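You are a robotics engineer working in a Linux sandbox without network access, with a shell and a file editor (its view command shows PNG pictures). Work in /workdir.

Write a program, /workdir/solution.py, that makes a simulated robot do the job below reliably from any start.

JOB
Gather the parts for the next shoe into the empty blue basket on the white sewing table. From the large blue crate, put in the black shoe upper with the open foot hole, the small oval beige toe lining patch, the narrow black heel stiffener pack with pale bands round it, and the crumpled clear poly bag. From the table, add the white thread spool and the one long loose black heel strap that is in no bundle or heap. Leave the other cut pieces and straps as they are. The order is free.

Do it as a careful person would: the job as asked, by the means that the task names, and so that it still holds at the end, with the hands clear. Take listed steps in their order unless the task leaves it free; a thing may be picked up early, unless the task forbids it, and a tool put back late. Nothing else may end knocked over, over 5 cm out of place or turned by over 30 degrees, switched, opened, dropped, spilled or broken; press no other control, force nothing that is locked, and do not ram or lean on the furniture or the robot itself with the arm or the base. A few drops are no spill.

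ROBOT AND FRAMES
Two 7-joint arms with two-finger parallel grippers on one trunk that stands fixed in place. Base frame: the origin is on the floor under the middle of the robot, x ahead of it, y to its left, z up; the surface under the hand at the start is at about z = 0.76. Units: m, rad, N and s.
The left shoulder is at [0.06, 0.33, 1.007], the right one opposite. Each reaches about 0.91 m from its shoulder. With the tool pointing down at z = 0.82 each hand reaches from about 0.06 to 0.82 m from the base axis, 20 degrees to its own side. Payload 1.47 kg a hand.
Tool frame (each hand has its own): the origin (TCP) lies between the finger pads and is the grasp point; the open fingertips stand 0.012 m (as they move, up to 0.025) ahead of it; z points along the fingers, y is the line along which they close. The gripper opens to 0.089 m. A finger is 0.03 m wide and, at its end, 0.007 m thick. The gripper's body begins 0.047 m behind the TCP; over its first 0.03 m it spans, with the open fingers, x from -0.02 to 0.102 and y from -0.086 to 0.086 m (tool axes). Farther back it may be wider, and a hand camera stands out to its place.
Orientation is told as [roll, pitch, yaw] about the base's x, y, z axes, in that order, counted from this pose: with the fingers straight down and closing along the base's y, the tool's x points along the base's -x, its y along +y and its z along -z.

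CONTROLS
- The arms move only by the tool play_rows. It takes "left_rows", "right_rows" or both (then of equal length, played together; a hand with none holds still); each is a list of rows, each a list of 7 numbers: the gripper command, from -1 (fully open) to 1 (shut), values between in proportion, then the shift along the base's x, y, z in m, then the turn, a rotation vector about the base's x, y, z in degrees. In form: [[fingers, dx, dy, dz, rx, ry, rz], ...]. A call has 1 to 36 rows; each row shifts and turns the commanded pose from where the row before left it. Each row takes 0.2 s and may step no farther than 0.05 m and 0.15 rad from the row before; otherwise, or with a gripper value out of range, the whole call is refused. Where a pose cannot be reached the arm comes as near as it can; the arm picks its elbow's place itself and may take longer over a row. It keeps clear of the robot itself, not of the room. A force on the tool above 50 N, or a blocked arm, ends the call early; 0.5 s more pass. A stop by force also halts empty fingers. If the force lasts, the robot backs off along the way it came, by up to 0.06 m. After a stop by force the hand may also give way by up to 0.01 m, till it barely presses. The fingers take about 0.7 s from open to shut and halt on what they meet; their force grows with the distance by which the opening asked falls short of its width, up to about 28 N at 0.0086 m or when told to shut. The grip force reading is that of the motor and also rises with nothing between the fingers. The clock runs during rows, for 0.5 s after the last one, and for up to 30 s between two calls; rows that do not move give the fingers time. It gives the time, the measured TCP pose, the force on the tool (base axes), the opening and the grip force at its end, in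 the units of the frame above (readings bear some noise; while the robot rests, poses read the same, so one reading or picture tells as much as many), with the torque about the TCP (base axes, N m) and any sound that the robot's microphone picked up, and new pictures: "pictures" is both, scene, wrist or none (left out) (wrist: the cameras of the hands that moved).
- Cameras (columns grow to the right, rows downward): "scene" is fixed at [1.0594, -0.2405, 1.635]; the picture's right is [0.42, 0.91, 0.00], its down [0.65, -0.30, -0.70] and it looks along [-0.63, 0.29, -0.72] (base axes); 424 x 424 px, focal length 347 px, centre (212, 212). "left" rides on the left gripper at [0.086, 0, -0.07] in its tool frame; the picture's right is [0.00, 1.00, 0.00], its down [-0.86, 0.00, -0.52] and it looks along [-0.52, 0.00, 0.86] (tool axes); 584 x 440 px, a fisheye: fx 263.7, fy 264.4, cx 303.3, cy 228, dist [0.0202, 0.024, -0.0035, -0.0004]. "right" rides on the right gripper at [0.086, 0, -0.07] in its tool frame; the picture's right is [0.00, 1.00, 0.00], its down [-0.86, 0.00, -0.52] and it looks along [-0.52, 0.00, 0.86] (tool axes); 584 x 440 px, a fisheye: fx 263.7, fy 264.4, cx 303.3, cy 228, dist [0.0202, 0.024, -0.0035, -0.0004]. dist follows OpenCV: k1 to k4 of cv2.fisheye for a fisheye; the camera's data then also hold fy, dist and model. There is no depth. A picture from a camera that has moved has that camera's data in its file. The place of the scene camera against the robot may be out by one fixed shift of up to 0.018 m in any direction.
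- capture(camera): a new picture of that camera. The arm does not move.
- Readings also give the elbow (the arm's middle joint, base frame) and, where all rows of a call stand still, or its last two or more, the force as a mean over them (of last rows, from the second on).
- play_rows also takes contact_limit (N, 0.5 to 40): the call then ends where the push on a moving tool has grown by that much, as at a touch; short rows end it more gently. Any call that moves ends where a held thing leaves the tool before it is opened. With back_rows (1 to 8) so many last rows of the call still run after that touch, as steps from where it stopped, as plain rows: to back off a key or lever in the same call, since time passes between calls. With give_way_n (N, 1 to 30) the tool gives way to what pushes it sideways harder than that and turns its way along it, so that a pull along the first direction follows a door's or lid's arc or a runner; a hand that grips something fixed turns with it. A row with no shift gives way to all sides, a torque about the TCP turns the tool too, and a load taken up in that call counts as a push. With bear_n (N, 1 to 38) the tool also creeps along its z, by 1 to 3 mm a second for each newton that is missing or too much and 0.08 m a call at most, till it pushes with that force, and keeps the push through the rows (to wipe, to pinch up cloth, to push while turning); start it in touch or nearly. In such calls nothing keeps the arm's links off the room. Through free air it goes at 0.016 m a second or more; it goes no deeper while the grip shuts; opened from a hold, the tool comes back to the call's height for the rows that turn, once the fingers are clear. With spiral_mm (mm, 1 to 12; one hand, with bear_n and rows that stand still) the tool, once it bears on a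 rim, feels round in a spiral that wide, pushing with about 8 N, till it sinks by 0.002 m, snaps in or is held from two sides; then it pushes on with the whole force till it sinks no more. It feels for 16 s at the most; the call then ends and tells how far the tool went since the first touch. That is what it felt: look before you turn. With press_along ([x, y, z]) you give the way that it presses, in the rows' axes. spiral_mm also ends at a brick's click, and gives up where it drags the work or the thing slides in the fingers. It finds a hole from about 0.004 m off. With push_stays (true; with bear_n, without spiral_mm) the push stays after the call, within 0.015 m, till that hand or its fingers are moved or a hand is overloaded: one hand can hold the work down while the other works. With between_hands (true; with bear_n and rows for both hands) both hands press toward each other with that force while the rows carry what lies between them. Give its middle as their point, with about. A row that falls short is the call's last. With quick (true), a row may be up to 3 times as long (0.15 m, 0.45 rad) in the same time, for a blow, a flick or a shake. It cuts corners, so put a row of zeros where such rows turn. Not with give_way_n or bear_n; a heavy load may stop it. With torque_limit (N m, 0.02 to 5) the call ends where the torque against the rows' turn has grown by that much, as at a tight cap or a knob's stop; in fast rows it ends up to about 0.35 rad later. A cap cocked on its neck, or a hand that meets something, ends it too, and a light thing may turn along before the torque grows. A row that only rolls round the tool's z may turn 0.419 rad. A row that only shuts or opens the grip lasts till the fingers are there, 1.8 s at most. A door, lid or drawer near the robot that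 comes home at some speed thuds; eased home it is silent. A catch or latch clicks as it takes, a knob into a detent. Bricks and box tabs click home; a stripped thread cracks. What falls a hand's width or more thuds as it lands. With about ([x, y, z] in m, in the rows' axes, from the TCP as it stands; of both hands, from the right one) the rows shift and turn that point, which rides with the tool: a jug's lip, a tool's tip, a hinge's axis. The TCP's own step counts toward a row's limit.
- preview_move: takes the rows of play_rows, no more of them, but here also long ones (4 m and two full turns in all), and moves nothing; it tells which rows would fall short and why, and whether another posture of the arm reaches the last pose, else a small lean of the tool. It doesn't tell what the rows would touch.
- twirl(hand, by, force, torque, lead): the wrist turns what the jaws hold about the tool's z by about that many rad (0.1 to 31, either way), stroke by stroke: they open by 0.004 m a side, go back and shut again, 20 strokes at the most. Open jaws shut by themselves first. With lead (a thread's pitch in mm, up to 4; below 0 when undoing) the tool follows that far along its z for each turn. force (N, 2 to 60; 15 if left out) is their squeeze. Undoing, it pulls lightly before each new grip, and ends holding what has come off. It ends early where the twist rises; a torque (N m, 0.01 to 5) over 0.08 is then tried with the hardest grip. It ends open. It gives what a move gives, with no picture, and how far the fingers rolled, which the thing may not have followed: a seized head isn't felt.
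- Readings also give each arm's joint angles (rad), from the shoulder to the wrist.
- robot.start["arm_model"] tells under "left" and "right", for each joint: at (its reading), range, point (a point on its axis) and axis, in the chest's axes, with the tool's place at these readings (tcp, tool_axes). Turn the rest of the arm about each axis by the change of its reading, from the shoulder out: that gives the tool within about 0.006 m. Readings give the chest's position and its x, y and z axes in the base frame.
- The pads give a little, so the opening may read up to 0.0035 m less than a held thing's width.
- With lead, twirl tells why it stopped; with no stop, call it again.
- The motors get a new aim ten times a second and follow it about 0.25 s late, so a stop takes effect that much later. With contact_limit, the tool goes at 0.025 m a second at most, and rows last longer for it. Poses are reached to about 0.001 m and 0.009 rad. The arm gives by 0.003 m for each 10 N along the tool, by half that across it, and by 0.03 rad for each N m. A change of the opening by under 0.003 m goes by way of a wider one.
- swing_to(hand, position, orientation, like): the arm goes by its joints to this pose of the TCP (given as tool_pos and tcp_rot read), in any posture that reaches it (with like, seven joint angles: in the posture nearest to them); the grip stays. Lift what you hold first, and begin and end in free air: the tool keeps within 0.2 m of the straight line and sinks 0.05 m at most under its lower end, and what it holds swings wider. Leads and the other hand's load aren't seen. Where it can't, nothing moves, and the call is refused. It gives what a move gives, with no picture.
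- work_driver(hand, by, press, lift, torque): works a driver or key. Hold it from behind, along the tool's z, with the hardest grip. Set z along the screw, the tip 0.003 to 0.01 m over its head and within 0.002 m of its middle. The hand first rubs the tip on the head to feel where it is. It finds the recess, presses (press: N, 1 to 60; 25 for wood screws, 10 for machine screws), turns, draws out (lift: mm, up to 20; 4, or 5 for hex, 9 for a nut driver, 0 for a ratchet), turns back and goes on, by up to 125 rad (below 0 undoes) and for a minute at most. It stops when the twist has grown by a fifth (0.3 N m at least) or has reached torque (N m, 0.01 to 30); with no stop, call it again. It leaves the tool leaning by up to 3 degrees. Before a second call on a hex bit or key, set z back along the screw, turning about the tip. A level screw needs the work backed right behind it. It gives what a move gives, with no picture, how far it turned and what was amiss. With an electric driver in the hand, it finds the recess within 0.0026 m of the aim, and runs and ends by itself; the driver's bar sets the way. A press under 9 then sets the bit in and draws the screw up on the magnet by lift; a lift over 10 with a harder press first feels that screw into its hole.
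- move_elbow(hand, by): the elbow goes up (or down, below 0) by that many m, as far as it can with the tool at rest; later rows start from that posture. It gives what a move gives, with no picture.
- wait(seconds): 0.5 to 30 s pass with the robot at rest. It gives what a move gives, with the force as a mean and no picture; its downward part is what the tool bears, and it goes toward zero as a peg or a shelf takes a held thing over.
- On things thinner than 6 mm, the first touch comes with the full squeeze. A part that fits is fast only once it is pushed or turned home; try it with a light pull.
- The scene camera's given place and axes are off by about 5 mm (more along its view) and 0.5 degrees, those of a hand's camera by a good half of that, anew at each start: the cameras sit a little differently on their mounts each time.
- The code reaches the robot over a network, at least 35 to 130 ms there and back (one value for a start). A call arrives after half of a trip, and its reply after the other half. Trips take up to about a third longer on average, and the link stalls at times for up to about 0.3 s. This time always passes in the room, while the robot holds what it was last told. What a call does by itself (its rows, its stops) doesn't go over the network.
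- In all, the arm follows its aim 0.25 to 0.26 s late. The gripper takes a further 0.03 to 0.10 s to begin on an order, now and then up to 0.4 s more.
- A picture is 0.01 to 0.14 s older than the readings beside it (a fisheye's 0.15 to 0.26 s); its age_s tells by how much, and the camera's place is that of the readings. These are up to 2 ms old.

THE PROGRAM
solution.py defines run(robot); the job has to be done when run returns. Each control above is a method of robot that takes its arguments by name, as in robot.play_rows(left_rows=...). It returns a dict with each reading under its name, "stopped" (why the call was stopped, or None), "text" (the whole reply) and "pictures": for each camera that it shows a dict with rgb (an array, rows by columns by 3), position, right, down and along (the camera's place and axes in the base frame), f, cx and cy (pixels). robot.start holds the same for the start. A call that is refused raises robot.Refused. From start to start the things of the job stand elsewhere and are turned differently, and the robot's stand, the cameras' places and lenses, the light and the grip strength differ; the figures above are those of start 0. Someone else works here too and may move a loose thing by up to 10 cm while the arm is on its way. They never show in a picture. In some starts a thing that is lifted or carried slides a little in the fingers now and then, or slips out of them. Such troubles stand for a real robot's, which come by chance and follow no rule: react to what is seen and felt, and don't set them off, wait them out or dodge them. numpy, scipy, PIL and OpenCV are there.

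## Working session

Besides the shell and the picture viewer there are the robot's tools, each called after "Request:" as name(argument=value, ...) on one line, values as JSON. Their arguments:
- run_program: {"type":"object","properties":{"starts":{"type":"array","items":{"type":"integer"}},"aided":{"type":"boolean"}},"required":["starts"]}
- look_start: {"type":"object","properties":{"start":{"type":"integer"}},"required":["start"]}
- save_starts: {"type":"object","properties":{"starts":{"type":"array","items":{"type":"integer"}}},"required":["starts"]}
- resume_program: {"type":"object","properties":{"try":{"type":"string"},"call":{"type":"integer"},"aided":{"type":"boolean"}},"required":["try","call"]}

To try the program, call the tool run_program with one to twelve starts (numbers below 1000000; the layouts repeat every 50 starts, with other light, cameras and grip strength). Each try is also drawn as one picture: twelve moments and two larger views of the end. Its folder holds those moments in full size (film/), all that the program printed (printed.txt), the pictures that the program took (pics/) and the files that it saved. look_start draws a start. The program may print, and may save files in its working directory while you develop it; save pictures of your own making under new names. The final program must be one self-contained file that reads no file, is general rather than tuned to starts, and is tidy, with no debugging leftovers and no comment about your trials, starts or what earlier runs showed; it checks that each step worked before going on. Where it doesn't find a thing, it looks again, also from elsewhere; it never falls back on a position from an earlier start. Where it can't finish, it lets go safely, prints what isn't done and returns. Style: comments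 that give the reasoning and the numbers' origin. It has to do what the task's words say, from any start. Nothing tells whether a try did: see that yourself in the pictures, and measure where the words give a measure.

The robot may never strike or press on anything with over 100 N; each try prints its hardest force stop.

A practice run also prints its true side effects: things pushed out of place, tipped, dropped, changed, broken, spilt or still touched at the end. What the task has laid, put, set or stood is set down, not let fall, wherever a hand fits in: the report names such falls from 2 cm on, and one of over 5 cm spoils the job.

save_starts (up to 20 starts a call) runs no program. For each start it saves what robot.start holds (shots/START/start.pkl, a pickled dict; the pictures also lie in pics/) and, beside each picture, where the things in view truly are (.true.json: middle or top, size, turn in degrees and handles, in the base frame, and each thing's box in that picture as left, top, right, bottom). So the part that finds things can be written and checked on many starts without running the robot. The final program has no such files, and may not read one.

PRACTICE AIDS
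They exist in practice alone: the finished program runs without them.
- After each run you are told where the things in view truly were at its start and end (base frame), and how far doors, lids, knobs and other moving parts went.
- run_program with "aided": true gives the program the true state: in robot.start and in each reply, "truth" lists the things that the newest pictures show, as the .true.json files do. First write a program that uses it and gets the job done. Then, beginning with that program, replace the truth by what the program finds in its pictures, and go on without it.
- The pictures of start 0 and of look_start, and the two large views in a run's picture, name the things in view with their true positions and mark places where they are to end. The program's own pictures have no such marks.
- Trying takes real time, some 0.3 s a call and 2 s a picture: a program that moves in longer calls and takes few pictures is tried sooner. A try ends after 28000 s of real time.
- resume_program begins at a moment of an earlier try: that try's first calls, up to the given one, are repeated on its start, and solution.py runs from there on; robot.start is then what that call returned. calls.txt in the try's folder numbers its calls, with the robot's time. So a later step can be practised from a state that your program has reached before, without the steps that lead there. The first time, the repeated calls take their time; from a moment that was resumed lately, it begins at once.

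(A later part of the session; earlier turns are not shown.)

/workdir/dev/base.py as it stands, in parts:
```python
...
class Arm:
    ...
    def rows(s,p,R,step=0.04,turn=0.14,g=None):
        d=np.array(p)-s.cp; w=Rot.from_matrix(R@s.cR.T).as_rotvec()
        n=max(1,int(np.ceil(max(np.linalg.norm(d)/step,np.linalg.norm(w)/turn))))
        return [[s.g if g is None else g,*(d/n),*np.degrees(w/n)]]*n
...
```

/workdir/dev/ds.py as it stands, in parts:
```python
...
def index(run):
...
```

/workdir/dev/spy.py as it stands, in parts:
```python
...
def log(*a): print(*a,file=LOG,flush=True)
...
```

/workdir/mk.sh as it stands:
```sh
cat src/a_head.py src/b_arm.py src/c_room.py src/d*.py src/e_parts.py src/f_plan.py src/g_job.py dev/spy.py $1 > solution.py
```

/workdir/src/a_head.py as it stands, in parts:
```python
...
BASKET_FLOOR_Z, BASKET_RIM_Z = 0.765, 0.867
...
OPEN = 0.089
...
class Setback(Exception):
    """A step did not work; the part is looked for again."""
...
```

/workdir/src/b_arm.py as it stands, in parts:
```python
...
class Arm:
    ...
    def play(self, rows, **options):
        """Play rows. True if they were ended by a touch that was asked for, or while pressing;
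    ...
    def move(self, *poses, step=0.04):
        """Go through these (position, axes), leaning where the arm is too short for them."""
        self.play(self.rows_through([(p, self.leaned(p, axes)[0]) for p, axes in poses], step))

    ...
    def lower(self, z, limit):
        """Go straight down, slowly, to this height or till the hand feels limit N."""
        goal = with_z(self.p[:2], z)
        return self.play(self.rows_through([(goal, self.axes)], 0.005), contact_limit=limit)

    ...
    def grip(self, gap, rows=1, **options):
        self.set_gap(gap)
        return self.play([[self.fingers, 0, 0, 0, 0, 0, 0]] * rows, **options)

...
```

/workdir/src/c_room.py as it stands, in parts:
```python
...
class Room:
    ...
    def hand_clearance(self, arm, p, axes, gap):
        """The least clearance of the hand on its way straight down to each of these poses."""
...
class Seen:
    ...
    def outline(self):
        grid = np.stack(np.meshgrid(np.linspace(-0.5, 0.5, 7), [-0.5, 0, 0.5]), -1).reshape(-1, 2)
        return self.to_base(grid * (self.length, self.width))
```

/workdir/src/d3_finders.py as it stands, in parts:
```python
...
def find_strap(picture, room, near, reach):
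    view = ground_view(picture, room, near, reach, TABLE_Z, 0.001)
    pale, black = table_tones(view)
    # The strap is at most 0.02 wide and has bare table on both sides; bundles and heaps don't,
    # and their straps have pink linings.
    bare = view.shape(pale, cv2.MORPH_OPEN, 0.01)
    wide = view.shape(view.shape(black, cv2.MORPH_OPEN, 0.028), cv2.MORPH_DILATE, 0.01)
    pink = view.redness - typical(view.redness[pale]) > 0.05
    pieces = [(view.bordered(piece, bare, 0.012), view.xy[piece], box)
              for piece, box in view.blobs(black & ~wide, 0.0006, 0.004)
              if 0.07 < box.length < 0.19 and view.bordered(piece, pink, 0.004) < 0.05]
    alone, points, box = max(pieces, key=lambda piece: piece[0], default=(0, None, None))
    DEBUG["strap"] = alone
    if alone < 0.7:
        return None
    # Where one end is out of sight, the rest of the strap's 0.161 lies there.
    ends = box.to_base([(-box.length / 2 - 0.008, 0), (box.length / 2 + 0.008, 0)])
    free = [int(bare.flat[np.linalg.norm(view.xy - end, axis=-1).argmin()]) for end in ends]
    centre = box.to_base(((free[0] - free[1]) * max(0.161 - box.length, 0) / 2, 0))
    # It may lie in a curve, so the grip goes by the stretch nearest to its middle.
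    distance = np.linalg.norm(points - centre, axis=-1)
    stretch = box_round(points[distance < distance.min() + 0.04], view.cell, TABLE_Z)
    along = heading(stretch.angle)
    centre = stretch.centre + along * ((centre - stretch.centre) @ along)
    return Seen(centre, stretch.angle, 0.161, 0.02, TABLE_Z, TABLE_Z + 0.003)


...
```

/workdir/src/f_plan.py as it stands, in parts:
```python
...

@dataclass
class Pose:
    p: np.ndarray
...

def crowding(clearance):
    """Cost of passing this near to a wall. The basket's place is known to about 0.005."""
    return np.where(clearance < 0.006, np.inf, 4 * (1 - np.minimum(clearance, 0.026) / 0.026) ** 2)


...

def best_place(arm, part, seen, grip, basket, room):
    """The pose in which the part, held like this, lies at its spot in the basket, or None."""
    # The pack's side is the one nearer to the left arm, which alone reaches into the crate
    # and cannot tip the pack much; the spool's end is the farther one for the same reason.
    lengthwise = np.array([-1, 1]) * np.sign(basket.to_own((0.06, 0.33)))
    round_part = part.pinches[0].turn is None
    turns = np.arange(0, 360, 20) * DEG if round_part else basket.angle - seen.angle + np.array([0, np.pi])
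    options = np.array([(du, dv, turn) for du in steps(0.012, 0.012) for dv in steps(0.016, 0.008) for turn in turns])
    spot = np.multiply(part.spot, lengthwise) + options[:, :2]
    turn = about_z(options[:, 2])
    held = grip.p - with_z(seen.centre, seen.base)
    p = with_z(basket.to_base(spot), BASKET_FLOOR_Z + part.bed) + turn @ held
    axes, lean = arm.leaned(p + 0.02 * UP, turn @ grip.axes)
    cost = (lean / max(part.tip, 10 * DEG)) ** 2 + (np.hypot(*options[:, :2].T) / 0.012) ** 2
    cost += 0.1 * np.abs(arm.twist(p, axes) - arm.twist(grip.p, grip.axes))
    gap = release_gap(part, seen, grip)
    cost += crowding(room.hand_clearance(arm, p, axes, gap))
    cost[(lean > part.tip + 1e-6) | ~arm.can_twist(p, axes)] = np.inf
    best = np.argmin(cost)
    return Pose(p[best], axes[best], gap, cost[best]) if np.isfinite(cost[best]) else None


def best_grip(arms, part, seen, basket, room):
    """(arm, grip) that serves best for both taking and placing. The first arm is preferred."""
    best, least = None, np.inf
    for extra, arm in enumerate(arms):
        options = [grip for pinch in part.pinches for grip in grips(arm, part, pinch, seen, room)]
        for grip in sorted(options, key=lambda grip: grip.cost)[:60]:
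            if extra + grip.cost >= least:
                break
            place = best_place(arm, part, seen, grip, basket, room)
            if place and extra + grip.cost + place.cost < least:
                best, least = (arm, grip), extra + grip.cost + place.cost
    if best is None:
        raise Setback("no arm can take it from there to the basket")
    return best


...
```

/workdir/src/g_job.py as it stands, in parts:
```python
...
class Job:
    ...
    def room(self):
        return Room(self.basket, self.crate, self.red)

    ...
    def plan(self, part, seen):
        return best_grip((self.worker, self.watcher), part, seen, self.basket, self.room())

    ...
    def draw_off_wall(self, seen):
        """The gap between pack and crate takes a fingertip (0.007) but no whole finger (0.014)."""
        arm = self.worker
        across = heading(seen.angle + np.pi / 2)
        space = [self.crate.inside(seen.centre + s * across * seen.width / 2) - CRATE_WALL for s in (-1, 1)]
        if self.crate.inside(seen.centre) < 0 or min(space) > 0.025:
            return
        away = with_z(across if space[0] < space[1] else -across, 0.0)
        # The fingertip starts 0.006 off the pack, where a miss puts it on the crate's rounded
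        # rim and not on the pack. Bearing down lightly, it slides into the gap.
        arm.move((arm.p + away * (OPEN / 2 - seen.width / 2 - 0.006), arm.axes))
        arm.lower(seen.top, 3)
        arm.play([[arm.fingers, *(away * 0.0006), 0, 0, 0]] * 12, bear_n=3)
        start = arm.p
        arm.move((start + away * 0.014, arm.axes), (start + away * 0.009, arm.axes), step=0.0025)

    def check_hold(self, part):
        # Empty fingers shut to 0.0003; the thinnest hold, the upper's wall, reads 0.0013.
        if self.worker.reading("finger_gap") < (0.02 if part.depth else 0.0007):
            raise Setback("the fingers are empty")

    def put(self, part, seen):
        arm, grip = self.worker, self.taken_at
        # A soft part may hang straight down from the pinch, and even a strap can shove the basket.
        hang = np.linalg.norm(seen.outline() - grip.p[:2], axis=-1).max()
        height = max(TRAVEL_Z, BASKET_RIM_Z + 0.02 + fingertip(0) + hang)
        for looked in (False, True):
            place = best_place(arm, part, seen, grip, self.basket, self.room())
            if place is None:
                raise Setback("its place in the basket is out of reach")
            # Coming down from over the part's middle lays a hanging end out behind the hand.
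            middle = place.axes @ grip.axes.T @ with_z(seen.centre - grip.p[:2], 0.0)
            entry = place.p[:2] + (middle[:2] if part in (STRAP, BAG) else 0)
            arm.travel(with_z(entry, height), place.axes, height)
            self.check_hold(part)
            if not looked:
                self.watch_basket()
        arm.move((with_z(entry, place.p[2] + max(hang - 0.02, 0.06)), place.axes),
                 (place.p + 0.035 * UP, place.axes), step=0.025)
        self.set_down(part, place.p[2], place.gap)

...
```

```bash
cd /workdir && cat > dev/jumps.py <<'E'
import json,glob,sys,numpy as np
N=['white thread spool','long loose heel strap','toe lining patch','shoe upper','black heel stiffener pack','empty poly bag','blue basket']
for r in sorted(glob.glob(sys.argv[1]+'/truth.jsonl')):
    last={};out=[]
    for l in open(r):
        d=json.loads(l)
        for t in d['truth'] or []:
            c=np.array(t['centre']);n=t['name']
            if n not in N: continue
            if n in last and np.linalg.norm(c-last[n])>0.02 and abs(c[2]-last[n][2])<0.01 and (n=='blue basket' or np.linalg.norm(c[:2]-last.get('blue basket',c)[:2])>0.13): out.append((n[:12],d['label'][:14],np.round(c-last[n],2)[:2].tolist()))
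            last[n]=c
    if out: print(r[5:-12],out)
E
python3 dev/jumps.py 'runs/0*' | cut -c1-400
```

```text
008_start0 [('empty poly b', 'watch', [-0.01, 0.02])]
008_start15 [('empty poly b', 'watch', [-0.01, 0.02])]
008_start22 [('empty poly b', 'watch', [-0.01, 0.02])]
011_start18 [('long loose h', 'check long loo', [-0.2, -0.18]), ('empty poly b', 'check empty po', [0.0, -0.02])]
011_start3 [('blue basket', 'check long loo', [-0.07, -0.0]), ('long loose h', 'check long loo', [-0.07, -0.02])]
013_start109 [('empty poly b', 'watch', [-0.01, 0.02])]
013_start53 [('blue basket', 'check long loo', [0.03, -0.12]), ('long loose h', 'check long loo', [0.03, -0.03])]
013_start68 [('empty poly b', 'watch', [-0.01, 0.02]), ('empty poly b', 'check empty po', [0.01, -0.02])]
015_start53 [('blue basket', 'start', [0.03, 0.0])]
018_start51 [('black heel s', 'check', [-0.0, 0.02])]
```

```bash
cd /workdir && grep -n "left the tool" runs/0*/log.txt | cut -c1-220; sed -n 86,96p runs/018_start51/calls.txt | cut -c1-200; grep -n -A14 "close black heel" runs/018_start100/log.txt | cut -c1-150 | sed -n 8,36p
```

```text
runs/009_start4/log.txt:6:12.3 play l 4  [0.7015 0.2925 0.7577] [   0.    1. -180.] F [1.0, -0.6, 1.6] gap 0.0 22.3 q [ 0.1  0.8 -0.   1.4  0.   0.9  0. ] stopped in row 3 (left hand): the held thing left the tool; the c
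runs/009_start6/log.txt:6:10.6 play l 4  [0.6508 0.242  0.7597] [-1.  1. 90.] F [1.0, -0.5, 2.1] gap 0.0 22.0 q [ 0.1  0.7  0.1  1.7 -0.   0.8 -1.4] stopped in row 3 (left hand): the held thing left the tool; the command
runs/009_start7/log.txt:6:10.1 play l 4  [0.6514 0.2915 0.7543] [-1. -0. 90.] F [-0.1, 0.6, 0.7] gap 0.0 22.3 q [-0.   0.7  0.1  1.7 -0.1  0.7 -1.5] stopped in row 2 (left hand): the held thing left the tool; the command
runs/010_start2/log.txt:55:72.0 play l 1  [0.6627 0.2016 0.745 ] [ -0.  -0. 180.] F [0.1, 0.2, 1.2] gap 0.0356 0.3 q [ 0.2  0.8 -0.   1.6  0.   0.8  0.2] stopped in row 1 (left hand): the held thing left the tool; the co
runs/010_start7/log.txt:30:37.6 play l 3 {'pictures': 'wrist', 'bear_n': 8} [0.6546 0.2928 0.7419] [-0.  0. 90.] F [0.1, 0.2, 0.9] gap 0.0582 0.4 q [-0.   0.7  0.1  1.7 -0.1  0.7 -1.5] stopped in row 1 (left hand): the h
runs/011_start18/log.txt:42:76.1 play r 21  [ 0.4666 -0.2646  1.001 ] [ -0.   0. 113.] F [0.9, 0.0, -0.1] gap 0.0 22.1 q [ 0.1 -0.2  0.1  2.2  0.   1.2  1.3] stopped in row 18 (right hand): the held thing left the tool; 
runs/011_start18/log.txt:129:225.3 play l 6 {'bear_n': 2} [0.7247 0.2775 0.6866] [-1. -0. 60.] F [0.5, -0.2, 4.9] gap 0.0172 10.4 q [-0.1  1.1  0.3  1.2 -0.3  0.9 -1.8] stopped in row 1 (left hand): the held thing left t
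runs/011_start3/log.txt:34:59.7 play r 15  [ 0.4785 -0.0882  1.0551] [ -1.  10. 177.] F [-0.6, 0.1, 0.9] gap 0.0 21.4 q [ 0.6 -0.1 -0.   2.  -0.1  1.1  0.6] stopped in row 15 (right hand): the held thing left the tool; t
runs/011_start3/log.txt:54:89.5 play r 18  [ 0.4723 -0.0803  1.0481] [ -3.  -9. 172.] F [0.3, -0.6, -2.8] gap 0.0 22.0 q [0.4 0.1 0.1 1.7 0.1 1.5 0.6] stopped in row 10 (right hand): the held thing left the tool; the com
runs/011_start3/log.txt:94:149.0 play r 8  [ 0.2885 -0.1125  0.9249] [ -2. -12. 179.] F [5.9, -0.7, 5.8] gap 0.0001 23.1 q [ 0.4 -0.4  0.3  2.5  0.3  1.2  0.5] stopped in row 6 (right hand): the held thing left the tool;
runs/011_start63/log.txt:91:169.2 play l 33  [ 0.4423 -0.0458  1.0122] [-0.  0. 51.] F [-0.3, -1.0, -0.6] gap 0.0002 23.0 q [ 0.7  0.2  0.   1.7 -0.   1.3 -1.5] stopped in row 27 (left hand): the held thing left the tool
runs/013_start125/log.txt:125:227.3 play l 6 {'bear_n': 2} [0.7231 0.3186 0.685 ] [   1.    0. -120.] F [0.9, -0.5, 1.5] gap 0.0017 24.9 q [ 0.4  1.1 -0.5  1.2  0.6  0.9  0.8] stopped in row 1 (left hand): the held thing
runs/013_start53/log.txt:158:273.5 play l 6 {'bear_n': 2} [0.7816 0.3095 0.6894] [ -1. -16. -20.] F [0.6, -2.1, 3.4] gap 0.0059 17.1 q [ 0.4  1.2 -0.6  1.2  0.9  0.7  2.3] stopped in row 1 (left hand): the held thing lef
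runs/013_start60/log.txt:101:171.9 play l 20  [0.6782 0.3159 0.99  ] [  -0.    1. -180.] F [0.0, 1.2, 2.7] gap 0.0 22.6 q [ 0.1  0.5 -0.1  1.3  0.1  1.3 -0. ] stopped in row 7 (left hand): the held thing left the tool; t
runs/013_start68/log.txt:129:241.4 play l 6 {'bear_n': 2} [0.7223 0.286  0.6865] [-1. -0. 60.] F [0.6, 0.5, 4.2] gap 0.0118 12.7 q [-0.1  1.1  0.2  1.3 -0.2  0.8 -1.9] stopped in row 1 (left hand): the held thing left th
runs/016_start53/log.txt:11:75.1 play r 2  [ 0.7706 -0.0501  0.7891] [  -1.   13. -173.] F [-0.3, -0.5, 0.1] gap 0.0002 23.1 q [ 0.4  1.2 -0.   0.8  0.   0.9  0.3] stopped in row 2 (right hand): the held thing left the t
runs/016_start53/log.txt:13:76.9 play l 8  [ 0.3933 -0.0088  0.7891] [ -0.   0. 171.] F [-0.8, -0.2, 0.5] gap 0.0283 0.1 q [ 0.6  0.3  0.1  2.2 -0.1  0.6  0.7] stopped in row 2 (left hand): the held thing left the tool; 
runs/018_start51/log.txt:133:93 228.8 play l 5  [0.7234 0.219  0.7762] [   0.    0. -179.] F [-0.5, -0.2, -0.6] gap 0.0 22.7 q [ 0.4  1.  -0.4  1.2  0.4  1.   0. ] stopped in row 5 (left hand): the held thing left the to
86 216.3 s play_rows
87 217.1 s play_rows
88 218.7 s play_rows
89 221.8 s play_rows
90 224.0 s play_rows
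91 225.0 s play_rows
92 226.7 s play_rows
93 228.8 s play_rows
94 230.3 s play_rows
95 232.6 s play_rows
96 236.6 s play_rows
118-   FIND black heel stiffener pack (array([0.6891, 0.2462]), 0, 0.19, 0.066, 0.659, False) {'pack': [0.947]} true {'centre': [0.679, 0.247, 0.689],
119-79 206.0 play l 5  [0.6906 0.2471 0.7504] [   0.    0. -180.] F [0.6, 0.3, -0.1] gap 0.0888 0.1 q [ 0.4  0.9 -0.4  1.5  0.4  0.9 -0.1] 
120-80 206.8 play l 1  [0.6891 0.2532 0.7487] [   0.    0. -180.] F [0.0, 0.5, -0.3] gap 0.0888 0.1 q [ 0.4  0.9 -0.4  1.5  0.4  0.9 -0.1] 
121-81 208.4 play l 6 {'contact_limit': 3} [0.6904 0.2519 0.7323] [   0.    0. -180.] F [1.1, 0.8, 1.2] gap 0.0888 0.0 q [ 0.4  0.9 -0.4  1.5  0.4  0.
122-82 211.4 play l 12 {'bear_n': 3} [0.6892 0.2583 0.7288] [   0.    0. -180.] F [0.1, 0.1, 0.1] gap 0.0888 0.0 q [ 0.4  0.9 -0.4  1.5  0.4  0.8 -0.1
123-83 213.7 play l 8  [0.6883 0.2686 0.7299] [   0.    0. -179.] F [0.3, 0.9, 1.6] gap 0.0891 0.5 q [ 0.4  0.9 -0.4  1.5  0.4  0.8 -0.1] 
124-84 214.7 play l 3 {'contact_limit': 4} [0.6887 0.2675 0.7297] [   1.    0. -180.] F [-1.8, -0.4, 2.5] gap 0.0891 1.1 q [ 0.4  0.9 -0.4  1.5  0.4  
125-== recover recover black heel stiffener pack
--
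132:== approach close black heel stiffener pack
133-== search search black heel stiffener pack
134-89 228.3 play l 16  [0.6513 0.3579 0.9962] [ -0.  10. 180.] F [0.1, 0.4, 1.0] gap 0.0889 0.1 q [ 0.4  0.3 -0.6  1.7  0.2  1.  -0.2] 
135-90 229.1 play l 1 {'pictures': 'wrist'} [0.6508 0.3576 0.9959] [ -0.  11. 180.] F [-0.6, -1.1, -0.6] gap 0.0889 0.2 q [ 0.4  0.3 -0.6  1.7  0.2  1
136-   FIND black heel stiffener pack (array([0.6841, 0.2487]), 0, 0.19, 0.066, 0.659, False) {'pack': [0.932]} true {'centre': [0.679, 0.247, 0.689],
137-91 232.0 play l 8  [0.6826 0.2494 0.8289] [  -0.    0. -180.] F [-0.1, 0.8, 1.0] gap 0.0889 0.0 q [ 0.5  0.7 -0.4  1.5  0.3  1.  -0.1] 
138-92 232.8 play l 1 {'pictures': 'wrist'} [0.6821 0.2492 0.8281] [  -0.    0. -180.] F [-0.4, 0.0, 0.4] gap 0.0889 0.0 q [ 0.5  0.7 -0.4  1.5  0.3  
139-   FIND black heel stiffener pack (array([0.6807, 0.2463]), 0, 0.19, 0.066, 0.659, False) {'pack': [0.947]} true {'centre': [0.679, 0.247, 0.689],
140-93 235.0 play l 5  [0.6811 0.247  0.7482] [  -0.    0. -179.] F [0.0, 0.0, 0.3] gap 0.0889 0.1 q [ 0.4  0.8 -0.4  1.5  0.4  0.9 -0.1] 
141-94 235.8 play l 1  [0.6811 0.2526 0.748 ] [  -0.    0. -180.] F [0.2, 0.1, -0.4] gap 0.0889 0.0 q [ 0.4  0.8 -0.4  1.5  0.4  0.8 -0.1] 
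142-95 237.4 play l 6 {'contact_limit': 3} [0.6816 0.254  0.7322] [  -0.    0. -180.] F [-0.9, 0.4, 1.2] gap 0.0889 0.0 q [ 0.4  0.9 -0.4  1.5  0.4  0
143-96 240.4 play l 12 {'bear_n': 3} [0.6827 0.258  0.7272] [   0.    0. -180.] F [0.5, -1.4, 3.3] gap 0.0889 0.1 q [ 0.4  0.9 -0.4  1.5  0.4  0.8 -0.
144-97 242.6 play l 8  [0.6823 0.2697 0.7253] [  -0.    0. -180.] F [-0.5, -1.0, -0.6] gap 0.0889 0.1 q [ 0.4  0.9 -0.4  1.5  0.4  0.8 -0.1] 
145-98 243.8 play l 3 {'contact_limit': 4} [0.6826 0.2698 0.7148] [  -0.    0. -179.] F [0.0, -0.4, -0.2] gap 0.0889 0.0 q [ 0.4  0.9 -0.4  1.5  0.4  
146-99 245.5 play l 1  [0.6838 0.2687 0.7163] [  -0.    0. -180.] F [-1.5, -1.8, 5.8] gap 0.0647 28.1 q [ 0.4  0.9 -0.3  1.5  0.4  0.8 -0.1] 
```

```bash
cd /workdir && python3 - <<'E'
p='src/g_job.py';s=open(p).read()
old=s[s.index("        # The fingertip starts 0.006 off the pack"):s.index("    def check_hold")]
new='''        # The fingertip starts 0.006 off the pack, where a miss puts it on the crate's rounded
        # rim and not on the pack. Bearing down lightly, it slides into the gap and widens it.
        arm.move((arm.p + away * (OPEN / 2 - seen.width / 2 - 0.006), arm.axes))
        arm.lower(seen.top, 3)
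        arm.play([[arm.fingers, *(away * 0.0006), 0, 0, 0]] * 32, bear_n=3)

'''
s=s.replace(old,new)
old=s[s.index("        # A soft part may hang straight down"):s.index("        for looked in (False, True)")]
new='''        # A soft part may hang straight down from the pinch, and even a strap can shove the basket.
        hang = grip.p[2] - seen.base
        if not part.depth:
            hang += np.linalg.norm(seen.outline() - grip.p[:2], axis=-1).max()
        height = BASKET_RIM_Z + hang + 0.025
'''
s=s.replace(old,new)
s=s.replace("place = best_place(arm, part, seen, grip, self.basket, self.room())","place = best_place(arm, part, seen, grip, self.room(), 0.0)")
s=s.replace("place.p[2] + max(hang - 0.02, 0.06)), place.axes)","place.p[2] + max(hang - 0.045, 0.06)), place.axes)")
s=s.replace("best_grip((self.worker, self.watcher), part, seen, self.basket, self.room())","best_grip((self.worker, self.watcher), part, seen, self.room())")
open(p,'w').write(s)
p='src/f_plan.py';s=open(p).read()
s=s.replace('''def crowding(clearance):
    """Cost of passing this near to a wall. The basket's place is known to about 0.005."""
    return np.where(clearance < 0.006, np.inf,''','''def crowding(clearance, margin=MARGIN):
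    """Cost of passing this near to a wall."""
    return np.where(clearance <= margin, np.inf,''')
s=s.replace("def best_place(arm, part, seen, grip, basket, room):","def best_place(arm, part, seen, grip, room, margin=MARGIN):")
s=s.replace('''    lengthwise = np.array([-1, 1])''','''    basket = room.basket
    lengthwise = np.array([-1, 1])''')
s=s.replace("cost += crowding(room.hand_clearance(arm, p, axes, gap))","cost += crowding(room.hand_clearance(arm, p, axes, gap), margin)")
s=s.replace("def best_grip(arms, part, seen, basket, room):","def best_grip(arms, part, seen, room):").replace("best_place(arm, part, seen, grip, basket, room)","best_place(arm, part, seen, grip, room)")
s=s.replace('''@dataclass
class Pose:''','''MARGIN = 0.006  # a plan keeps the hand this far from the walls: their places are known to 0.004


@dataclass
class Pose:''')
open(p,'w').write(s)
p='src/d3_finders.py';s=open(p).read()
s=s.replace("if alone < 0.7:","if alone < 0.65:")
open(p,'w').write(s)
E
cat > dev/drop.py <<'E'


# ======== temporary: lets each part go once somewhere on its way
put_=Job.put;DROPPED=set();RNG=[None]
def put(self,part,seen):
    if RNG[0] is None: RNG[0]=np.random.default_rng(int(self.robot.start['pictures']['left']['rgb'].sum())%100000)
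    if part.name in DROPPED or not any(k in part.name for k in DROP): return put_(self,part,seen)
    DROPPED.add(part.name);arm=self.worker;play=arm.play;f=RNG[0].uniform(0.3,0.85)
    def cut(rows,**o):
        arm.play=play;n=int(len(rows)*f);play(rows[:n]);log('   DROP',part.name,round(f,2),arm.p);arm.grip(0.088);arm.grip(0.088,rows=3);arm.grip(0);raise Setback('dropped on purpose')
    arm.play=cut;return put_(self,part,seen)
Job.put=put
DROP=['spool','pack']
E
sh mk.sh dev/drop.py && timeout 500 python3 dev/smoke.py 2>&1 | tail -12
```

```text
long loose heel strap: its place in the basket is out of reach
long loose heel strap: its place in the basket is out of reach
toe lining patch: its place in the basket is out of reach
toe lining patch: its place in the basket is out of reach
toe lining patch: its place in the basket is out of reach
toe lining patch: its place in the basket is out of reach
shoe upper: its place in the basket is out of reach
shoe upper: its place in the basket is out of reach
shoe upper: its place in the basket is out of reach
shoe upper: its place in the basket is out of reach
Not seen in the basket: white thread spool, long loose heel strap, toe lining patch, shoe upper, black heel stiffener pack, empty poly bag
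wall 100
```

Request:
run_program(starts=[56,57,58,61,62,64,66,67], aided=true)

```text
start 56: the program ran to its end; ended at 459 s after 175 calls; force stops 0; side effects: board pack was dropped, not set down; black heel stiffener pack was let fall 23 cm into its place; picture: runs/019_start56/film.png
truly, at the start (base frame, m): shoe upper middle [0.536, 0.453, 0.674]; blue basket middle [0.363, -0.028, 0.813], turned 80.0 degrees; toe lining patch middle [0.648, 0.244, 0.719]; black heel stiffener pack middle [0.679, 0.247, 0.689], turned -90.0 degrees; empty poly bag middle [0.78, 0.33, 0.676]; white thread spool middle [0.588, -0.035, 0.786], turned 12.0 degrees; long loose heel strap middle [0.616, -0.004, 0.761]; eye guard middle [0.673, -0.363, 0.988], turned to 0.0 degrees (shut 0.0, open 80.0); needle bar middle [0.722, -0.362, 1.016], slid to 0.0 (shut 0.0, open 0.032); pre-tension knob middle [0.654, -0.427, 1.115], turned to 0.0 degrees (shut -60.0, open 60.0); thread tension knob middle [0.651, -0.428, 1.062], turned to 0.0 degrees (shut -60.0, open 60.0); pink-lined heel strap middle [0.732, -0.069, 0.778]; presser bar middle [0.738, -0.354, 0.994], slid to -0.0 (shut 0.0, open 0.013); pink-lined heel strap middle [0.732, -0.051, 0.773]; pink-lined heel strap middle [0.735, -0.053, 0.776]; pink-lined heel strap middle [0.735, -0.066, 0.773]
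truly, at the end (base frame, m): shoe upper middle [0.414, -0.023, 0.793]; blue basket middle [0.363, -0.029, 0.813], turned 80.0 degrees; toe lining patch middle [0.399, -0.044, 0.768]; black heel stiffener pack middle [0.592, 0.297, 0.692], turned 125.0 degrees; empty poly bag middle [0.353, -0.016, 0.793]; long loose heel strap middle [0.413, 0.021, 0.768]; cut quarter piece middle [0.71, 0.49, 0.662]; cut quarter piece middle [0.715, 0.48, 0.66]; cut quarter piece middle [0.675, 0.5, 0.661]; pre-tension knob middle [0.654, -0.427, 1.115], turned to 0.0 degrees (shut -60.0, open 60.0); cut quarter piece middle [0.69, 0.54, 0.664]; red basket middle [0.988, 0.374, 0.829], turned -27.0 degrees; thread tension knob middle [0.651, -0.428, 1.062], turned to 0.0 degrees (shut -60.0, open 60.0); presser lifter middle [0.633, -0.458, 1.034], turned to -0.0 degrees (shut 0.0, open 60.0); cut quarter piece middle [0.71, 0.55, 0.661]; black insole board pack middle [0.626, 0.45, 0.617], turned -90.0 degrees
truly, parts that move: eye guard turns from 0 (shut) to 80 (open) degrees: 0 at the start, 0 to 0 on the way, 0 at the end; needle bar slides from 0 (shut) to 32 (open) mm: 0 at the start, 0 to 0 on the way, 0 at the end; pre-tension knob turns from -60 (shut) to 60 (open) degrees: 0 at the start, 0 to 0 on the way, 0 at the end; thread tension knob turns from -60 (shut) to 60 (open) degrees: 0 at the start, 0 to 0 on the way, 0 at the end; presser bar slides from 0 (shut) to 13 (open) mm: -0 at the start, -0 to -0 on the way, -0 at the end; presser lifter turns from 0 (shut) to 60 (open) degrees: -0 at the start, -0 to -0 on the way, -0 at the end; stitch length dial turns from -60 (shut) to 60 (open) degrees: 0 at the start, 0 to 0 on the way, 0 at the end; presser roller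 turns from 0 (shut) to 360 (open) degrees: 0 at the start, 0 to 0 on the way, 0 at the end
white thread spool: dropped on purpose
black heel stiffener pack: dropped on purpose
black heel stiffener pack: it was not found
empty poly bag: the fingers are empty
empty poly bag: it was not where it had been seen
empty poly bag: it was not where it had been seen
Not seen in the basket: black heel stiffener pack
wall 1059

start 57: the program ran to its end; ended at 413 s after 172 calls; force stops 0; side effects: none; picture: runs/019_start57/film.png
truly, at the start (base frame, m): shoe upper middle [0.536, 0.503, 0.674]; blue basket middle [0.41, -0.238, 0.813], turned -111.0 degrees; toe lining patch middle [0.648, 0.294, 0.719]; black heel stiffener pack middle [0.679, 0.297, 0.689], turned -90.0 degrees; empty poly bag middle [0.78, 0.38, 0.676]; white thread spool middle [0.548, 0.078, 0.786], turned -113.0 degrees; long loose heel strap middle [0.616, 0.046, 0.761]
truly, at the end (base frame, m): shoe upper middle [0.44, -0.247, 0.78]; blue basket middle [0.394, -0.257, 0.813], turned -108.0 degrees; toe lining patch middle [0.442, -0.285, 0.77]; black heel stiffener pack middle [0.341, -0.245, 0.82], turned 171.0 degrees; empty poly bag middle [0.428, -0.224, 0.806]; white thread spool middle [0.329, -0.342, 0.79], turned -117.0 degrees; long loose heel strap middle [0.452, -0.205, 0.768]; stitch length dial middle [0.66, -0.52, 1.112], turned to 0.0 degrees (shut -60.0, open 60.0); cut quarter piece middle [0.71, 0.54, 0.662]; cut quarter piece middle [0.715, 0.53, 0.66]; cut quarter piece middle [0.675, 0.55, 0.661]; green sew key middle [0.639, -0.601, 1.032], slid to -0.0 (shut 0.0, open 0.002); counter reset key middle [0.639, -0.633, 1.032], slid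 to -0.0 (shut 0.0, open 0.002); red basket middle [0.988, 0.424, 0.829], turned -27.0 degrees; cut quarter piece middle [0.69, 0.59, 0.664]; yellow lamp key middle [0.639, -0.666, 1.032], slid to -0.0 (shut 0.0, open 0.002)
truly, parts that move: eye guard turns from 0 (shut) to 80 (open) degrees: 0 at the start, 0 to 0 on the way, 0 at the end; stitch length dial turns from -60 (shut) to 60 (open) degrees: 0 at the start, 0 to 0 on the way, 0 at the end; green sew key slides from 0 (shut) to 2 (open) mm: -0 at the start, -0 to -0 on the way, -0 at the end; counter reset key slides from 0 (shut) to 2 (open) mm: -0 at the start, -0 to -0 on the way, -0 at the end; yellow lamp key slides from 0 (shut) to 2 (open) mm: -0 at the start, -0 to -0 on the way, -0 at the end; pre-tension knob turns from -60 (shut) to 60 (open) degrees: 0 at the start, 0 to 0 on the way, 0 at the end; presser lifter turns from 0 (shut) to 60 (open) degrees: -0 at the start, -0 to -0 on the way, -0 at the end; speed dial turns from -60 (shut) to 60 (open) degrees: -60 at the start, -60 to -60 on the way, -60 at the end
white thread spool: dropped on purpose
black heel stiffener pack: dropped on purpose
black heel stiffener pack: a finger met something on the way down
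All six parts are in the basket.
wall 1047

start 58: the program ran to its end; ended at 427 s after 186 calls; force stops 0; side effects: none; picture: runs/019_start58/film.png
truly, at the start (base frame, m): shoe upper middle [0.536, 0.554, 0.674]; blue basket middle [0.363, 0.086, 0.813], turned -12.0 degrees; toe lining patch middle [0.648, 0.344, 0.719]; black heel stiffener pack middle [0.679, 0.347, 0.689], turned -90.0 degrees; empty poly bag middle [0.78, 0.43, 0.676]; white thread spool middle [0.693, 0.126, 0.786], turned -2.0 degrees; long loose heel strap middle [0.616, 0.096, 0.761]; eye guard middle [0.673, -0.262, 0.988], turned to 0.0 degrees (shut 0.0, open 80.0); needle bar middle [0.722, -0.262, 1.016], slid to 0.0 (shut 0.0, open 0.032); thread tension knob middle [0.651, -0.328, 1.062], turned to 0.0 degrees (shut -60.0, open 60.0); pre-tension knob middle [0.654, -0.327, 1.115], turned to 0.0 degrees (shut -60.0, open 60.0); pink-lined heel strap middle [0.732, 0.031, 0.778]; presser bar middle [0.738, -0.254, 0.994], slid to -0.0 (shut 0.0, open 0.013); pink-lined heel strap middle [0.732, 0.049, 0.773]; banded heel strap middle [0.72, -0.043, 0.773]; pink-lined heel strap middle [0.735, 0.047, 0.776]
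truly, at the end (base frame, m): shoe upper middle [0.374, 0.042, 0.775]; blue basket middle [0.364, 0.086, 0.813], turned -12.0 degrees; toe lining patch middle [0.351, 0.034, 0.77]; black heel stiffener pack middle [0.326, 0.126, 0.795], turned -101.0 degrees; empty poly bag middle [0.298, 0.064, 0.804]; white thread spool middle [0.471, 0.108, 0.79], turned 155.0 degrees; pre-tension knob middle [0.654, -0.327, 1.115], turned to 0.0 degrees (shut -60.0, open 60.0); presser lifter middle [0.633, -0.358, 1.034], turned to -0.0 degrees (shut 0.0, open 60.0); thread tension knob middle [0.651, -0.328, 1.062], turned to 0.0 degrees (shut -60.0, open 60.0); strap snippet middle [0.646, -0.028, 0.761]; eye guard middle [0.673, -0.262, 0.988], turned to 0.0 degrees (shut 0.0, open 80.0)
truly, parts that move: eye guard turns from 0 (shut) to 80 (open) degrees: 0 at the start, 0 to 0 on the way, 0 at the end; needle bar slides from 0 (shut) to 32 (open) mm: 0 at the start, 0 to 0 on the way, 0 at the end; thread tension knob turns from -60 (shut) to 60 (open) degrees: 0 at the start, 0 to 0 on the way, 0 at the end; pre-tension knob turns from -60 (shut) to 60 (open) degrees: 0 at the start, 0 to 0 on the way, 0 at the end; presser bar slides from 0 (shut) to 13 (open) mm: -0 at the start, -0 to -0 on the way, -0 at the end; presser lifter turns from 0 (shut) to 60 (open) degrees: -0 at the start, -0 to -0 on the way, -0 at the end
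white thread spool: dropped on purpose
black heel stiffener pack: dropped on purpose
black heel stiffener pack: a finger met something on the way down
black heel stiffener pack: a finger met something on the way down
black heel stiffener pack: a finger met something on the way down
All six parts are in the basket.
wall 1025

start 61: the program ran to its end; ended at 355 s after 152 calls; force stops 0; side effects: none; picture: runs/019_start61/film.png
truly, at the start (base frame, m): shoe upper middle [0.536, 0.403, 0.674]; blue basket middle [0.375, -0.235, 0.813], turned -87.0 degrees; toe lining patch middle [0.648, 0.194, 0.719]; black heel stiffener pack middle [0.679, 0.197, 0.689], turned -90.0 degrees; empty poly bag middle [0.78, 0.28, 0.676]; white thread spool middle [0.581, -0.111, 0.786], turned 59.0 degrees; long loose heel strap middle [0.616, -0.054, 0.761]
truly, at the end (base frame, m): shoe upper middle [0.415, -0.215, 0.78]; blue basket middle [0.375, -0.235, 0.813], turned -87.0 degrees; toe lining patch middle [0.427, -0.247, 0.771]; black heel stiffener pack middle [0.32, -0.196, 0.794], turned -3.0 degrees; empty poly bag middle [0.424, -0.18, 0.811]; white thread spool middle [0.345, -0.326, 0.79], turned 137.0 degrees; pre-tension knob middle [0.654, -0.477, 1.115], turned to 0.0 degrees (shut -60.0, open 60.0); cut quarter piece middle [0.683, 0.446, 0.661]; cut quarter piece middle [0.722, 0.423, 0.66]; cut quarter piece middle [0.718, 0.435, 0.662]; stitch length dial middle [0.66, -0.62, 1.112], turned to 0.0 degrees (shut -60.0, open 60.0); presser lifter middle [0.633, -0.508, 1.034], turned to -0.0 degrees (shut 0.0, open 60.0); thread tension knob middle [0.651, -0.478, 1.062], turned to 0.0 degrees (shut -60.0, open 60.0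); cut quarter piece middle [0.699, 0.485, 0.664]; red basket middle [0.988, 0.324, 0.829], turned -27.0 degrees; cut quarter piece middle [0.719, 0.495, 0.66]
truly, parts that move: pre-tension knob turns from -60 (shut) to 60 (open) degrees: 0 at the start, 0 to 0 on the way, 0 at the end; stitch length dial turns from -60 (shut) to 60 (open) degrees: 0 at the start, 0 to 0 on the way, 0 at the end; presser lifter turns from 0 (shut) to 60 (open) degrees: -0 at the start, -0 to -0 on the way, -0 at the end; thread tension knob turns from -60 (shut) to 60 (open) degrees: 0 at the start, 0 to 0 on the way, 0 at the end; green sew key slides from 0 (shut) to 2 (open) mm: -0 at the start, -0 to -0 on the way, -0 at the end; speed dial turns from -60 (shut) to 60 (open) degrees: -60 at the start, -60 to -60 on the way, -60 at the end; eye guard turns from 0 (shut) to 80 (open) degrees: 0 at the start, 0 to 0 on the way, 0 at the end; power switch slides from 0 (shut) to 16 (open) mm: 16 at the start, 16 to 16 on the way, 16 at the end
white thread spool: dropped on purpose
black heel stiffener pack: dropped on purpose
All six parts are in the basket.
wall 922

start 62: the program ran to its end; ended at 355 s after 148 calls; force stops 0; side effects: none; picture: runs/019_start62/film.png
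truly, at the start (base frame, m): shoe upper middle [0.536, 0.504, 0.674]; blue basket middle [0.359, -0.067, 0.813], turned -103.0 degrees; toe lining patch middle [0.648, 0.294, 0.719]; black heel stiffener pack middle [0.679, 0.297, 0.689], turned -90.0 degrees; empty poly bag middle [0.78, 0.38, 0.676]; white thread spool middle [0.724, 0.093, 0.786], turned 176.0 degrees; long loose heel strap middle [0.616, 0.046, 0.761]; eye guard middle [0.674, -0.312, 0.988], turned to 0.0 degrees (shut 0.0, open 80.0); pre-tension knob middle [0.654, -0.377, 1.115], turned to 0.0 degrees (shut -60.0, open 60.0); thread tension knob middle [0.651, -0.378, 1.062], turned to 0.0 degrees (shut -60.0, open 60.0); needle bar middle [0.722, -0.312, 1.016], slid to 0.0 (shut 0.0, open 0.032); presser lifter middle [0.633, -0.408, 1.034], turned to -0.0 degrees (shut 0.0, open 60.0); presser bar middle [0.738, -0.304, 0.994], slid to -0.0 (shut 0.0, open 0.013)
truly, at the end (base frame, m): shoe upper middle [0.405, -0.056, 0.776]; blue basket middle [0.359, -0.067, 0.813], turned -103.0 degrees; toe lining patch middle [0.41, -0.097, 0.771]; black heel stiffener pack middle [0.333, -0.025, 0.795], turned 168.0 degrees; empty poly bag middle [0.408, -0.023, 0.827]; white thread spool middle [0.305, -0.156, 0.783], turned 139.0 degrees; long loose heel strap middle [0.42, -0.028, 0.767]; pre-tension knob middle [0.654, -0.377, 1.115], turned to 0.0 degrees (shut -60.0, open 60.0); cut quarter piece middle [0.71, 0.54, 0.662]; cut quarter piece middle [0.715, 0.53, 0.66]; cut quarter piece middle [0.675, 0.55, 0.661]; presser lifter middle [0.633, -0.408, 1.034], turned to -0.0 degrees (shut 0.0, open 60.0); thread tension knob middle [0.651, -0.378, 1.062], turned to 0.0 degrees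 (shut -60.0, open 60.0); cut quarter piece middle [0.69, 0.59, 0.664]; red basket middle [0.988, 0.424, 0.829], turned -27.0 degrees; cut quarter piece middle [0.71, 0.6, 0.661]
truly, parts that move: eye guard turns from 0 (shut) to 80 (open) degrees: 0 at the start, 0 to 0 on the way, 0 at the end; pre-tension knob turns from -60 (shut) to 60 (open) degrees: 0 at the start, 0 to 0 on the way, 0 at the end; thread tension knob turns from -60 (shut) to 60 (open) degrees: 0 at the start, 0 to 0 on the way, 0 at the end; needle bar slides from 0 (shut) to 32 (open) mm: 0 at the start, 0 to 0 on the way, 0 at the end; presser lifter turns from 0 (shut) to 60 (open) degrees: -0 at the start, -0 to -0 on the way, -0 at the end; presser bar slides from 0 (shut) to 13 (open) mm: -0 at the start, -0 to -0 on the way, -0 at the end; stitch length dial turns from -60 (shut) to 60 (open) degrees: 0 at the start, 0 to 0 on the way, 0 at the end; green sew key slides from 0 (shut) to 2 (open) mm: -0 at the start, -0 to -0 on the way, -0 at the end
white thread spool: dropped on purpose
black heel stiffener pack: dropped on purpose
All six parts are in the basket.
wall 872

start 64: the program ran to its end; ended at 315 s after 133 calls; force stops 0; side effects: none; picture: runs/019_start64/film.png
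truly, at the start (base frame, m): shoe upper middle [0.536, 0.553, 0.674]; blue basket middle [0.416, -0.1, 0.813], turned -104.0 degrees; toe lining patch middle [0.648, 0.344, 0.719]; black heel stiffener pack middle [0.679, 0.347, 0.689], turned -90.0 degrees; empty poly bag middle [0.78, 0.43, 0.676]; white thread spool middle [0.708, 0.14, 0.786], turned -10.0 degrees; long loose heel strap middle [0.616, 0.096, 0.761]; eye guard middle [0.673, -0.263, 0.988], turned to 0.0 degrees (shut 0.0, open 80.0); thread tension knob middle [0.651, -0.328, 1.062], turned to 0.0 degrees (shut -60.0, open 60.0); needle bar middle [0.722, -0.262, 1.016], slid to 0.0 (shut 0.0, open 0.032); presser lifter middle [0.633, -0.358, 1.034], turned to -0.0 degrees (shut 0.0, open 60.0); presser bar middle [0.738, -0.254, 0.994], slid to -0.0 (shut 0.0, open 0.013)
truly, at the end (base frame, m): shoe upper middle [0.447, -0.072, 0.787]; blue basket middle [0.415, -0.091, 0.813], turned -105.0 degrees; toe lining patch middle [0.437, -0.133, 0.772]; black heel stiffener pack middle [0.374, -0.037, 0.794], turned 156.0 degrees; empty poly bag middle [0.446, -0.056, 0.816]; white thread spool middle [0.46, -0.018, 0.784], turned 35.0 degrees; stitch length dial middle [0.66, -0.47, 1.112], turned to 0.0 degrees (shut -60.0, open 60.0); cut quarter piece middle [0.711, 0.567, 0.662]; cut quarter piece middle [0.714, 0.556, 0.66]; cut quarter piece middle [0.677, 0.58, 0.661]; pre-tension knob middle [0.654, -0.327, 1.115], turned to 0.0 degrees (shut -60.0, open 60.0); presser lifter middle [0.633, -0.358, 1.034], turned to -0.0 degrees (shut 0.0, open 60.0); cut quarter piece middle [0.696, 0.619, 0.664]; thread tension knob middle [0.651, -0.328, 1.062], turned to 0.0 degrees (shut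 -60.0, open 60.0); red basket middle [0.989, 0.474, 0.829], turned -27.0 degrees; cut quarter piece middle [0.716, 0.627, 0.66]
truly, parts that move: eye guard turns from 0 (shut) to 80 (open) degrees: 0 at the start, 0 to 0 on the way, 0 at the end; thread tension knob turns from -60 (shut) to 60 (open) degrees: 0 at the start, 0 to 0 on the way, 0 at the end; needle bar slides from 0 (shut) to 32 (open) mm: 0 at the start, 0 to 0 on the way, 0 at the end; presser lifter turns from 0 (shut) to 60 (open) degrees: -0 at the start, -0 to -0 on the way, -0 at the end; presser bar slides from 0 (shut) to 13 (open) mm: -0 at the start, -0 to -0 on the way, -0 at the end; stitch length dial turns from -60 (shut) to 60 (open) degrees: 0 at the start, 0 to 0 on the way, 0 at the end; green sew key slides from 0 (shut) to 2 (open) mm: -0 at the start, -0 to -0 on the way, -0 at the end; counter reset key slides from 0 (shut) to 2 (open) mm: -0 at the start, -0 to -0 on the way, -0 at the end
white thread spool: dropped on purpose
black heel stiffener pack: dropped on purpose
All six parts are in the basket.
wall 875

start 66: the program ran to its end; ended at 422 s after 174 calls; force stops 0; side effects: none; picture: runs/019_start66/film.png
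truly, at the start (base frame, m): shoe upper middle [0.536, 0.453, 0.674]; blue basket middle [0.331, -0.112, 0.813], turned 80.0 degrees; toe lining patch middle [0.648, 0.244, 0.719]; black heel stiffener pack middle [0.679, 0.247, 0.689], turned -90.0 degrees; empty poly bag middle [0.78, 0.33, 0.676]; white thread spool middle [0.571, -0.013, 0.789], turned 157.0 degrees; long loose heel strap middle [0.615, -0.003, 0.761]; eye guard middle [0.673, -0.363, 0.988], turned to 0.0 degrees (shut 0.0, open 80.0); pre-tension knob middle [0.654, -0.427, 1.115], turned to 0.0 degrees (shut -60.0, open 60.0)
truly, at the end (base frame, m): shoe upper middle [0.37, -0.102, 0.78]; blue basket middle [0.331, -0.113, 0.813], turned 80.0 degrees; toe lining patch middle [0.379, -0.145, 0.77]; black heel stiffener pack middle [0.536, 0.285, 0.725], turned 90.0 degrees; empty poly bag middle [0.369, -0.076, 0.807]; white thread spool middle [0.282, -0.207, 0.784], turned -29.0 degrees; long loose heel strap middle [0.391, -0.075, 0.767]; cut quarter piece middle [0.71, 0.49, 0.662]; cut quarter piece middle [0.715, 0.48, 0.66]; cut quarter piece middle [0.675, 0.5, 0.661]; pre-tension knob middle [0.654, -0.427, 1.115], turned to 0.0 degrees (shut -60.0, open 60.0); red basket middle [0.988, 0.374, 0.829], turned -27.0 degrees; cut quarter piece middle [0.69, 0.54, 0.664]; presser lifter middle [0.633, -0.458, 1.034], turned to -0.0 degrees (shut 0.0, open 60.0); thread tension knob middle [0.651, -0.428, 1.062], turned to 0.0 degrees (shut -60.0, open 60.0); cut quarter piece middle [0.71, 0.55, 0.661]
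truly, parts that move: eye guard turns from 0 (shut) to 80 (open) degrees: 0 at the start, 0 to 0 on the way, 0 at the end; pre-tension knob turns from -60 (shut) to 60 (open) degrees: 0 at the start, 0 to 0 on the way, 0 at the end; presser lifter turns from 0 (shut) to 60 (open) degrees: -0 at the start, -0 to -0 on the way, -0 at the end; thread tension knob turns from -60 (shut) to 60 (open) degrees: 0 at the start, 0 to 0 on the way, 0 at the end; stitch length dial turns from -60 (shut) to 60 (open) degrees: 0 at the start, 0 to 0 on the way, 0 at the end; green sew key slides from 0 (shut) to 2 (open) mm: -0 at the start, -0 to -0 on the way, -0 at the end; presser roller turns from 0 (shut) to 360 (open) degrees: 0 at the start, 0 to 0 on the way, 0 at the end; presser bar slides from 0 (shut) to 13 (open) mm: -0 at the start, -0 to -0 on the way, -0 at the end
white thread spool: dropped on purpose
black heel stiffener pack: dropped on purpose
black heel stiffener pack: row 2 steps farther than a row can; nothing moved
black heel stiffener pack: row 2 steps farther than a row can; nothing moved
black heel stiffener pack: it was not found
Not seen in the basket: black heel stiffener pack
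wall 997

start 67: the program ran to its end; ended at 518 s after 212 calls; force stops 0; side effects: board pack was dropped, not set down; black heel stiffener pack was let fall 16 cm into its place; picture: runs/019_start67/film.png
truly, at the start (base frame, m): shoe upper middle [0.536, 0.453, 0.674]; blue basket middle [0.363, -0.247, 0.813], turned -15.0 degrees; toe lining patch middle [0.648, 0.244, 0.719]; black heel stiffener pack middle [0.679, 0.247, 0.689], turned -90.0 degrees; empty poly bag middle [0.78, 0.33, 0.676]; white thread spool middle [0.581, 0.034, 0.786], turned -102.0 degrees; long loose heel strap middle [0.616, -0.004, 0.761]; eye guard middle [0.673, -0.363, 0.988], turned to 0.0 degrees (shut 0.0, open 80.0)
truly, at the end (base frame, m): shoe upper middle [0.368, -0.294, 0.78]; blue basket middle [0.363, -0.247, 0.813], turned -15.0 degrees; toe lining patch middle [0.35, -0.3, 0.771]; black heel stiffener pack middle [0.411, -0.051, 0.793], turned -64.0 degrees; empty poly bag middle [0.313, -0.265, 0.801]; white thread spool middle [0.517, -0.102, 0.786], turned -131.0 degrees; long loose heel strap middle [0.293, -0.272, 0.768]; stitch length dial middle [0.66, -0.57, 1.112], turned to 0.0 degrees (shut -60.0, open 60.0); eye guard middle [0.673, -0.363, 0.988], turned to 0.0 degrees (shut 0.0, open 80.0); thread tension knob middle [0.651, -0.428, 1.062], turned to 0.0 degrees (shut -60.0, open 60.0); pre-tension knob middle [0.654, -0.427, 1.115], turned to 0.0 degrees (shut -60.0, open 60.0); presser lifter middle [0.633, -0.458, 1.034], turned to -0.0 degrees (shut 0.0, open 60.0); green sew key middle [0.639, -0.651, 1.032], slid to -0.0 (shut 0.0, open 0.002); counter reset key middle [0.639, -0.683, 1.032], slid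 to -0.0 (shut 0.0, open 0.002); speed dial middle [0.633, -0.662, 0.981], turned to -60.0 degrees (shut -60.0, open 60.0); presser roller middle [0.722, -0.356, 0.944], turned to 0.0 degrees (shut 0.0, open 360.0)
truly, parts that move: eye guard turns from 0 (shut) to 80 (open) degrees: 0 at the start, 0 to 0 on the way, 0 at the end; stitch length dial turns from -60 (shut) to 60 (open) degrees: 0 at the start, 0 to 0 on the way, 0 at the end; pre-tension knob turns from -60 (shut) to 60 (open) degrees: 0 at the start, 0 to 0 on the way, 0 at the end; presser lifter turns from 0 (shut) to 60 (open) degrees: -0 at the start, -0 to -0 on the way, -0 at the end; green sew key slides from 0 (shut) to 2 (open) mm: -0 at the start, -0 to -0 on the way, -0 at the end; counter reset key slides from 0 (shut) to 2 (open) mm: -0 at the start, -0 to -0 on the way, -0 at the end; thread tension knob turns from -60 (shut) to 60 (open) degrees: 0 at the start, 0 to 0 on the way, 0 at the end; yellow lamp key slides from 0 (shut) to 2 (open) mm: -0 at the start, -0 to -0 on the way, -0 at the end
white thread spool: it was not found
black heel stiffener pack: dropped on purpose
black heel stiffener pack: a pose was out of reach
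black heel stiffener pack: a pose was out of reach
black heel stiffener pack: no arm can take it from there to the basket
black heel stiffener pack: no arm can take it from there to the basket
white thread spool: dropped on purpose
white thread spool: a finger met something on the way down
white thread spool: a finger met something on the way down
white thread spool: a finger met something on the way down
black heel stiffener pack: no arm can take it from there to the basket
black heel stiffener pack: no arm can take it from there to the basket
black heel stiffener pack: no arm can take it from there to the basket
black heel stiffener pack: no arm can take it from there to the basket
Not seen in the basket: white thread spool, black heel stiffener pack
wall 1181
```

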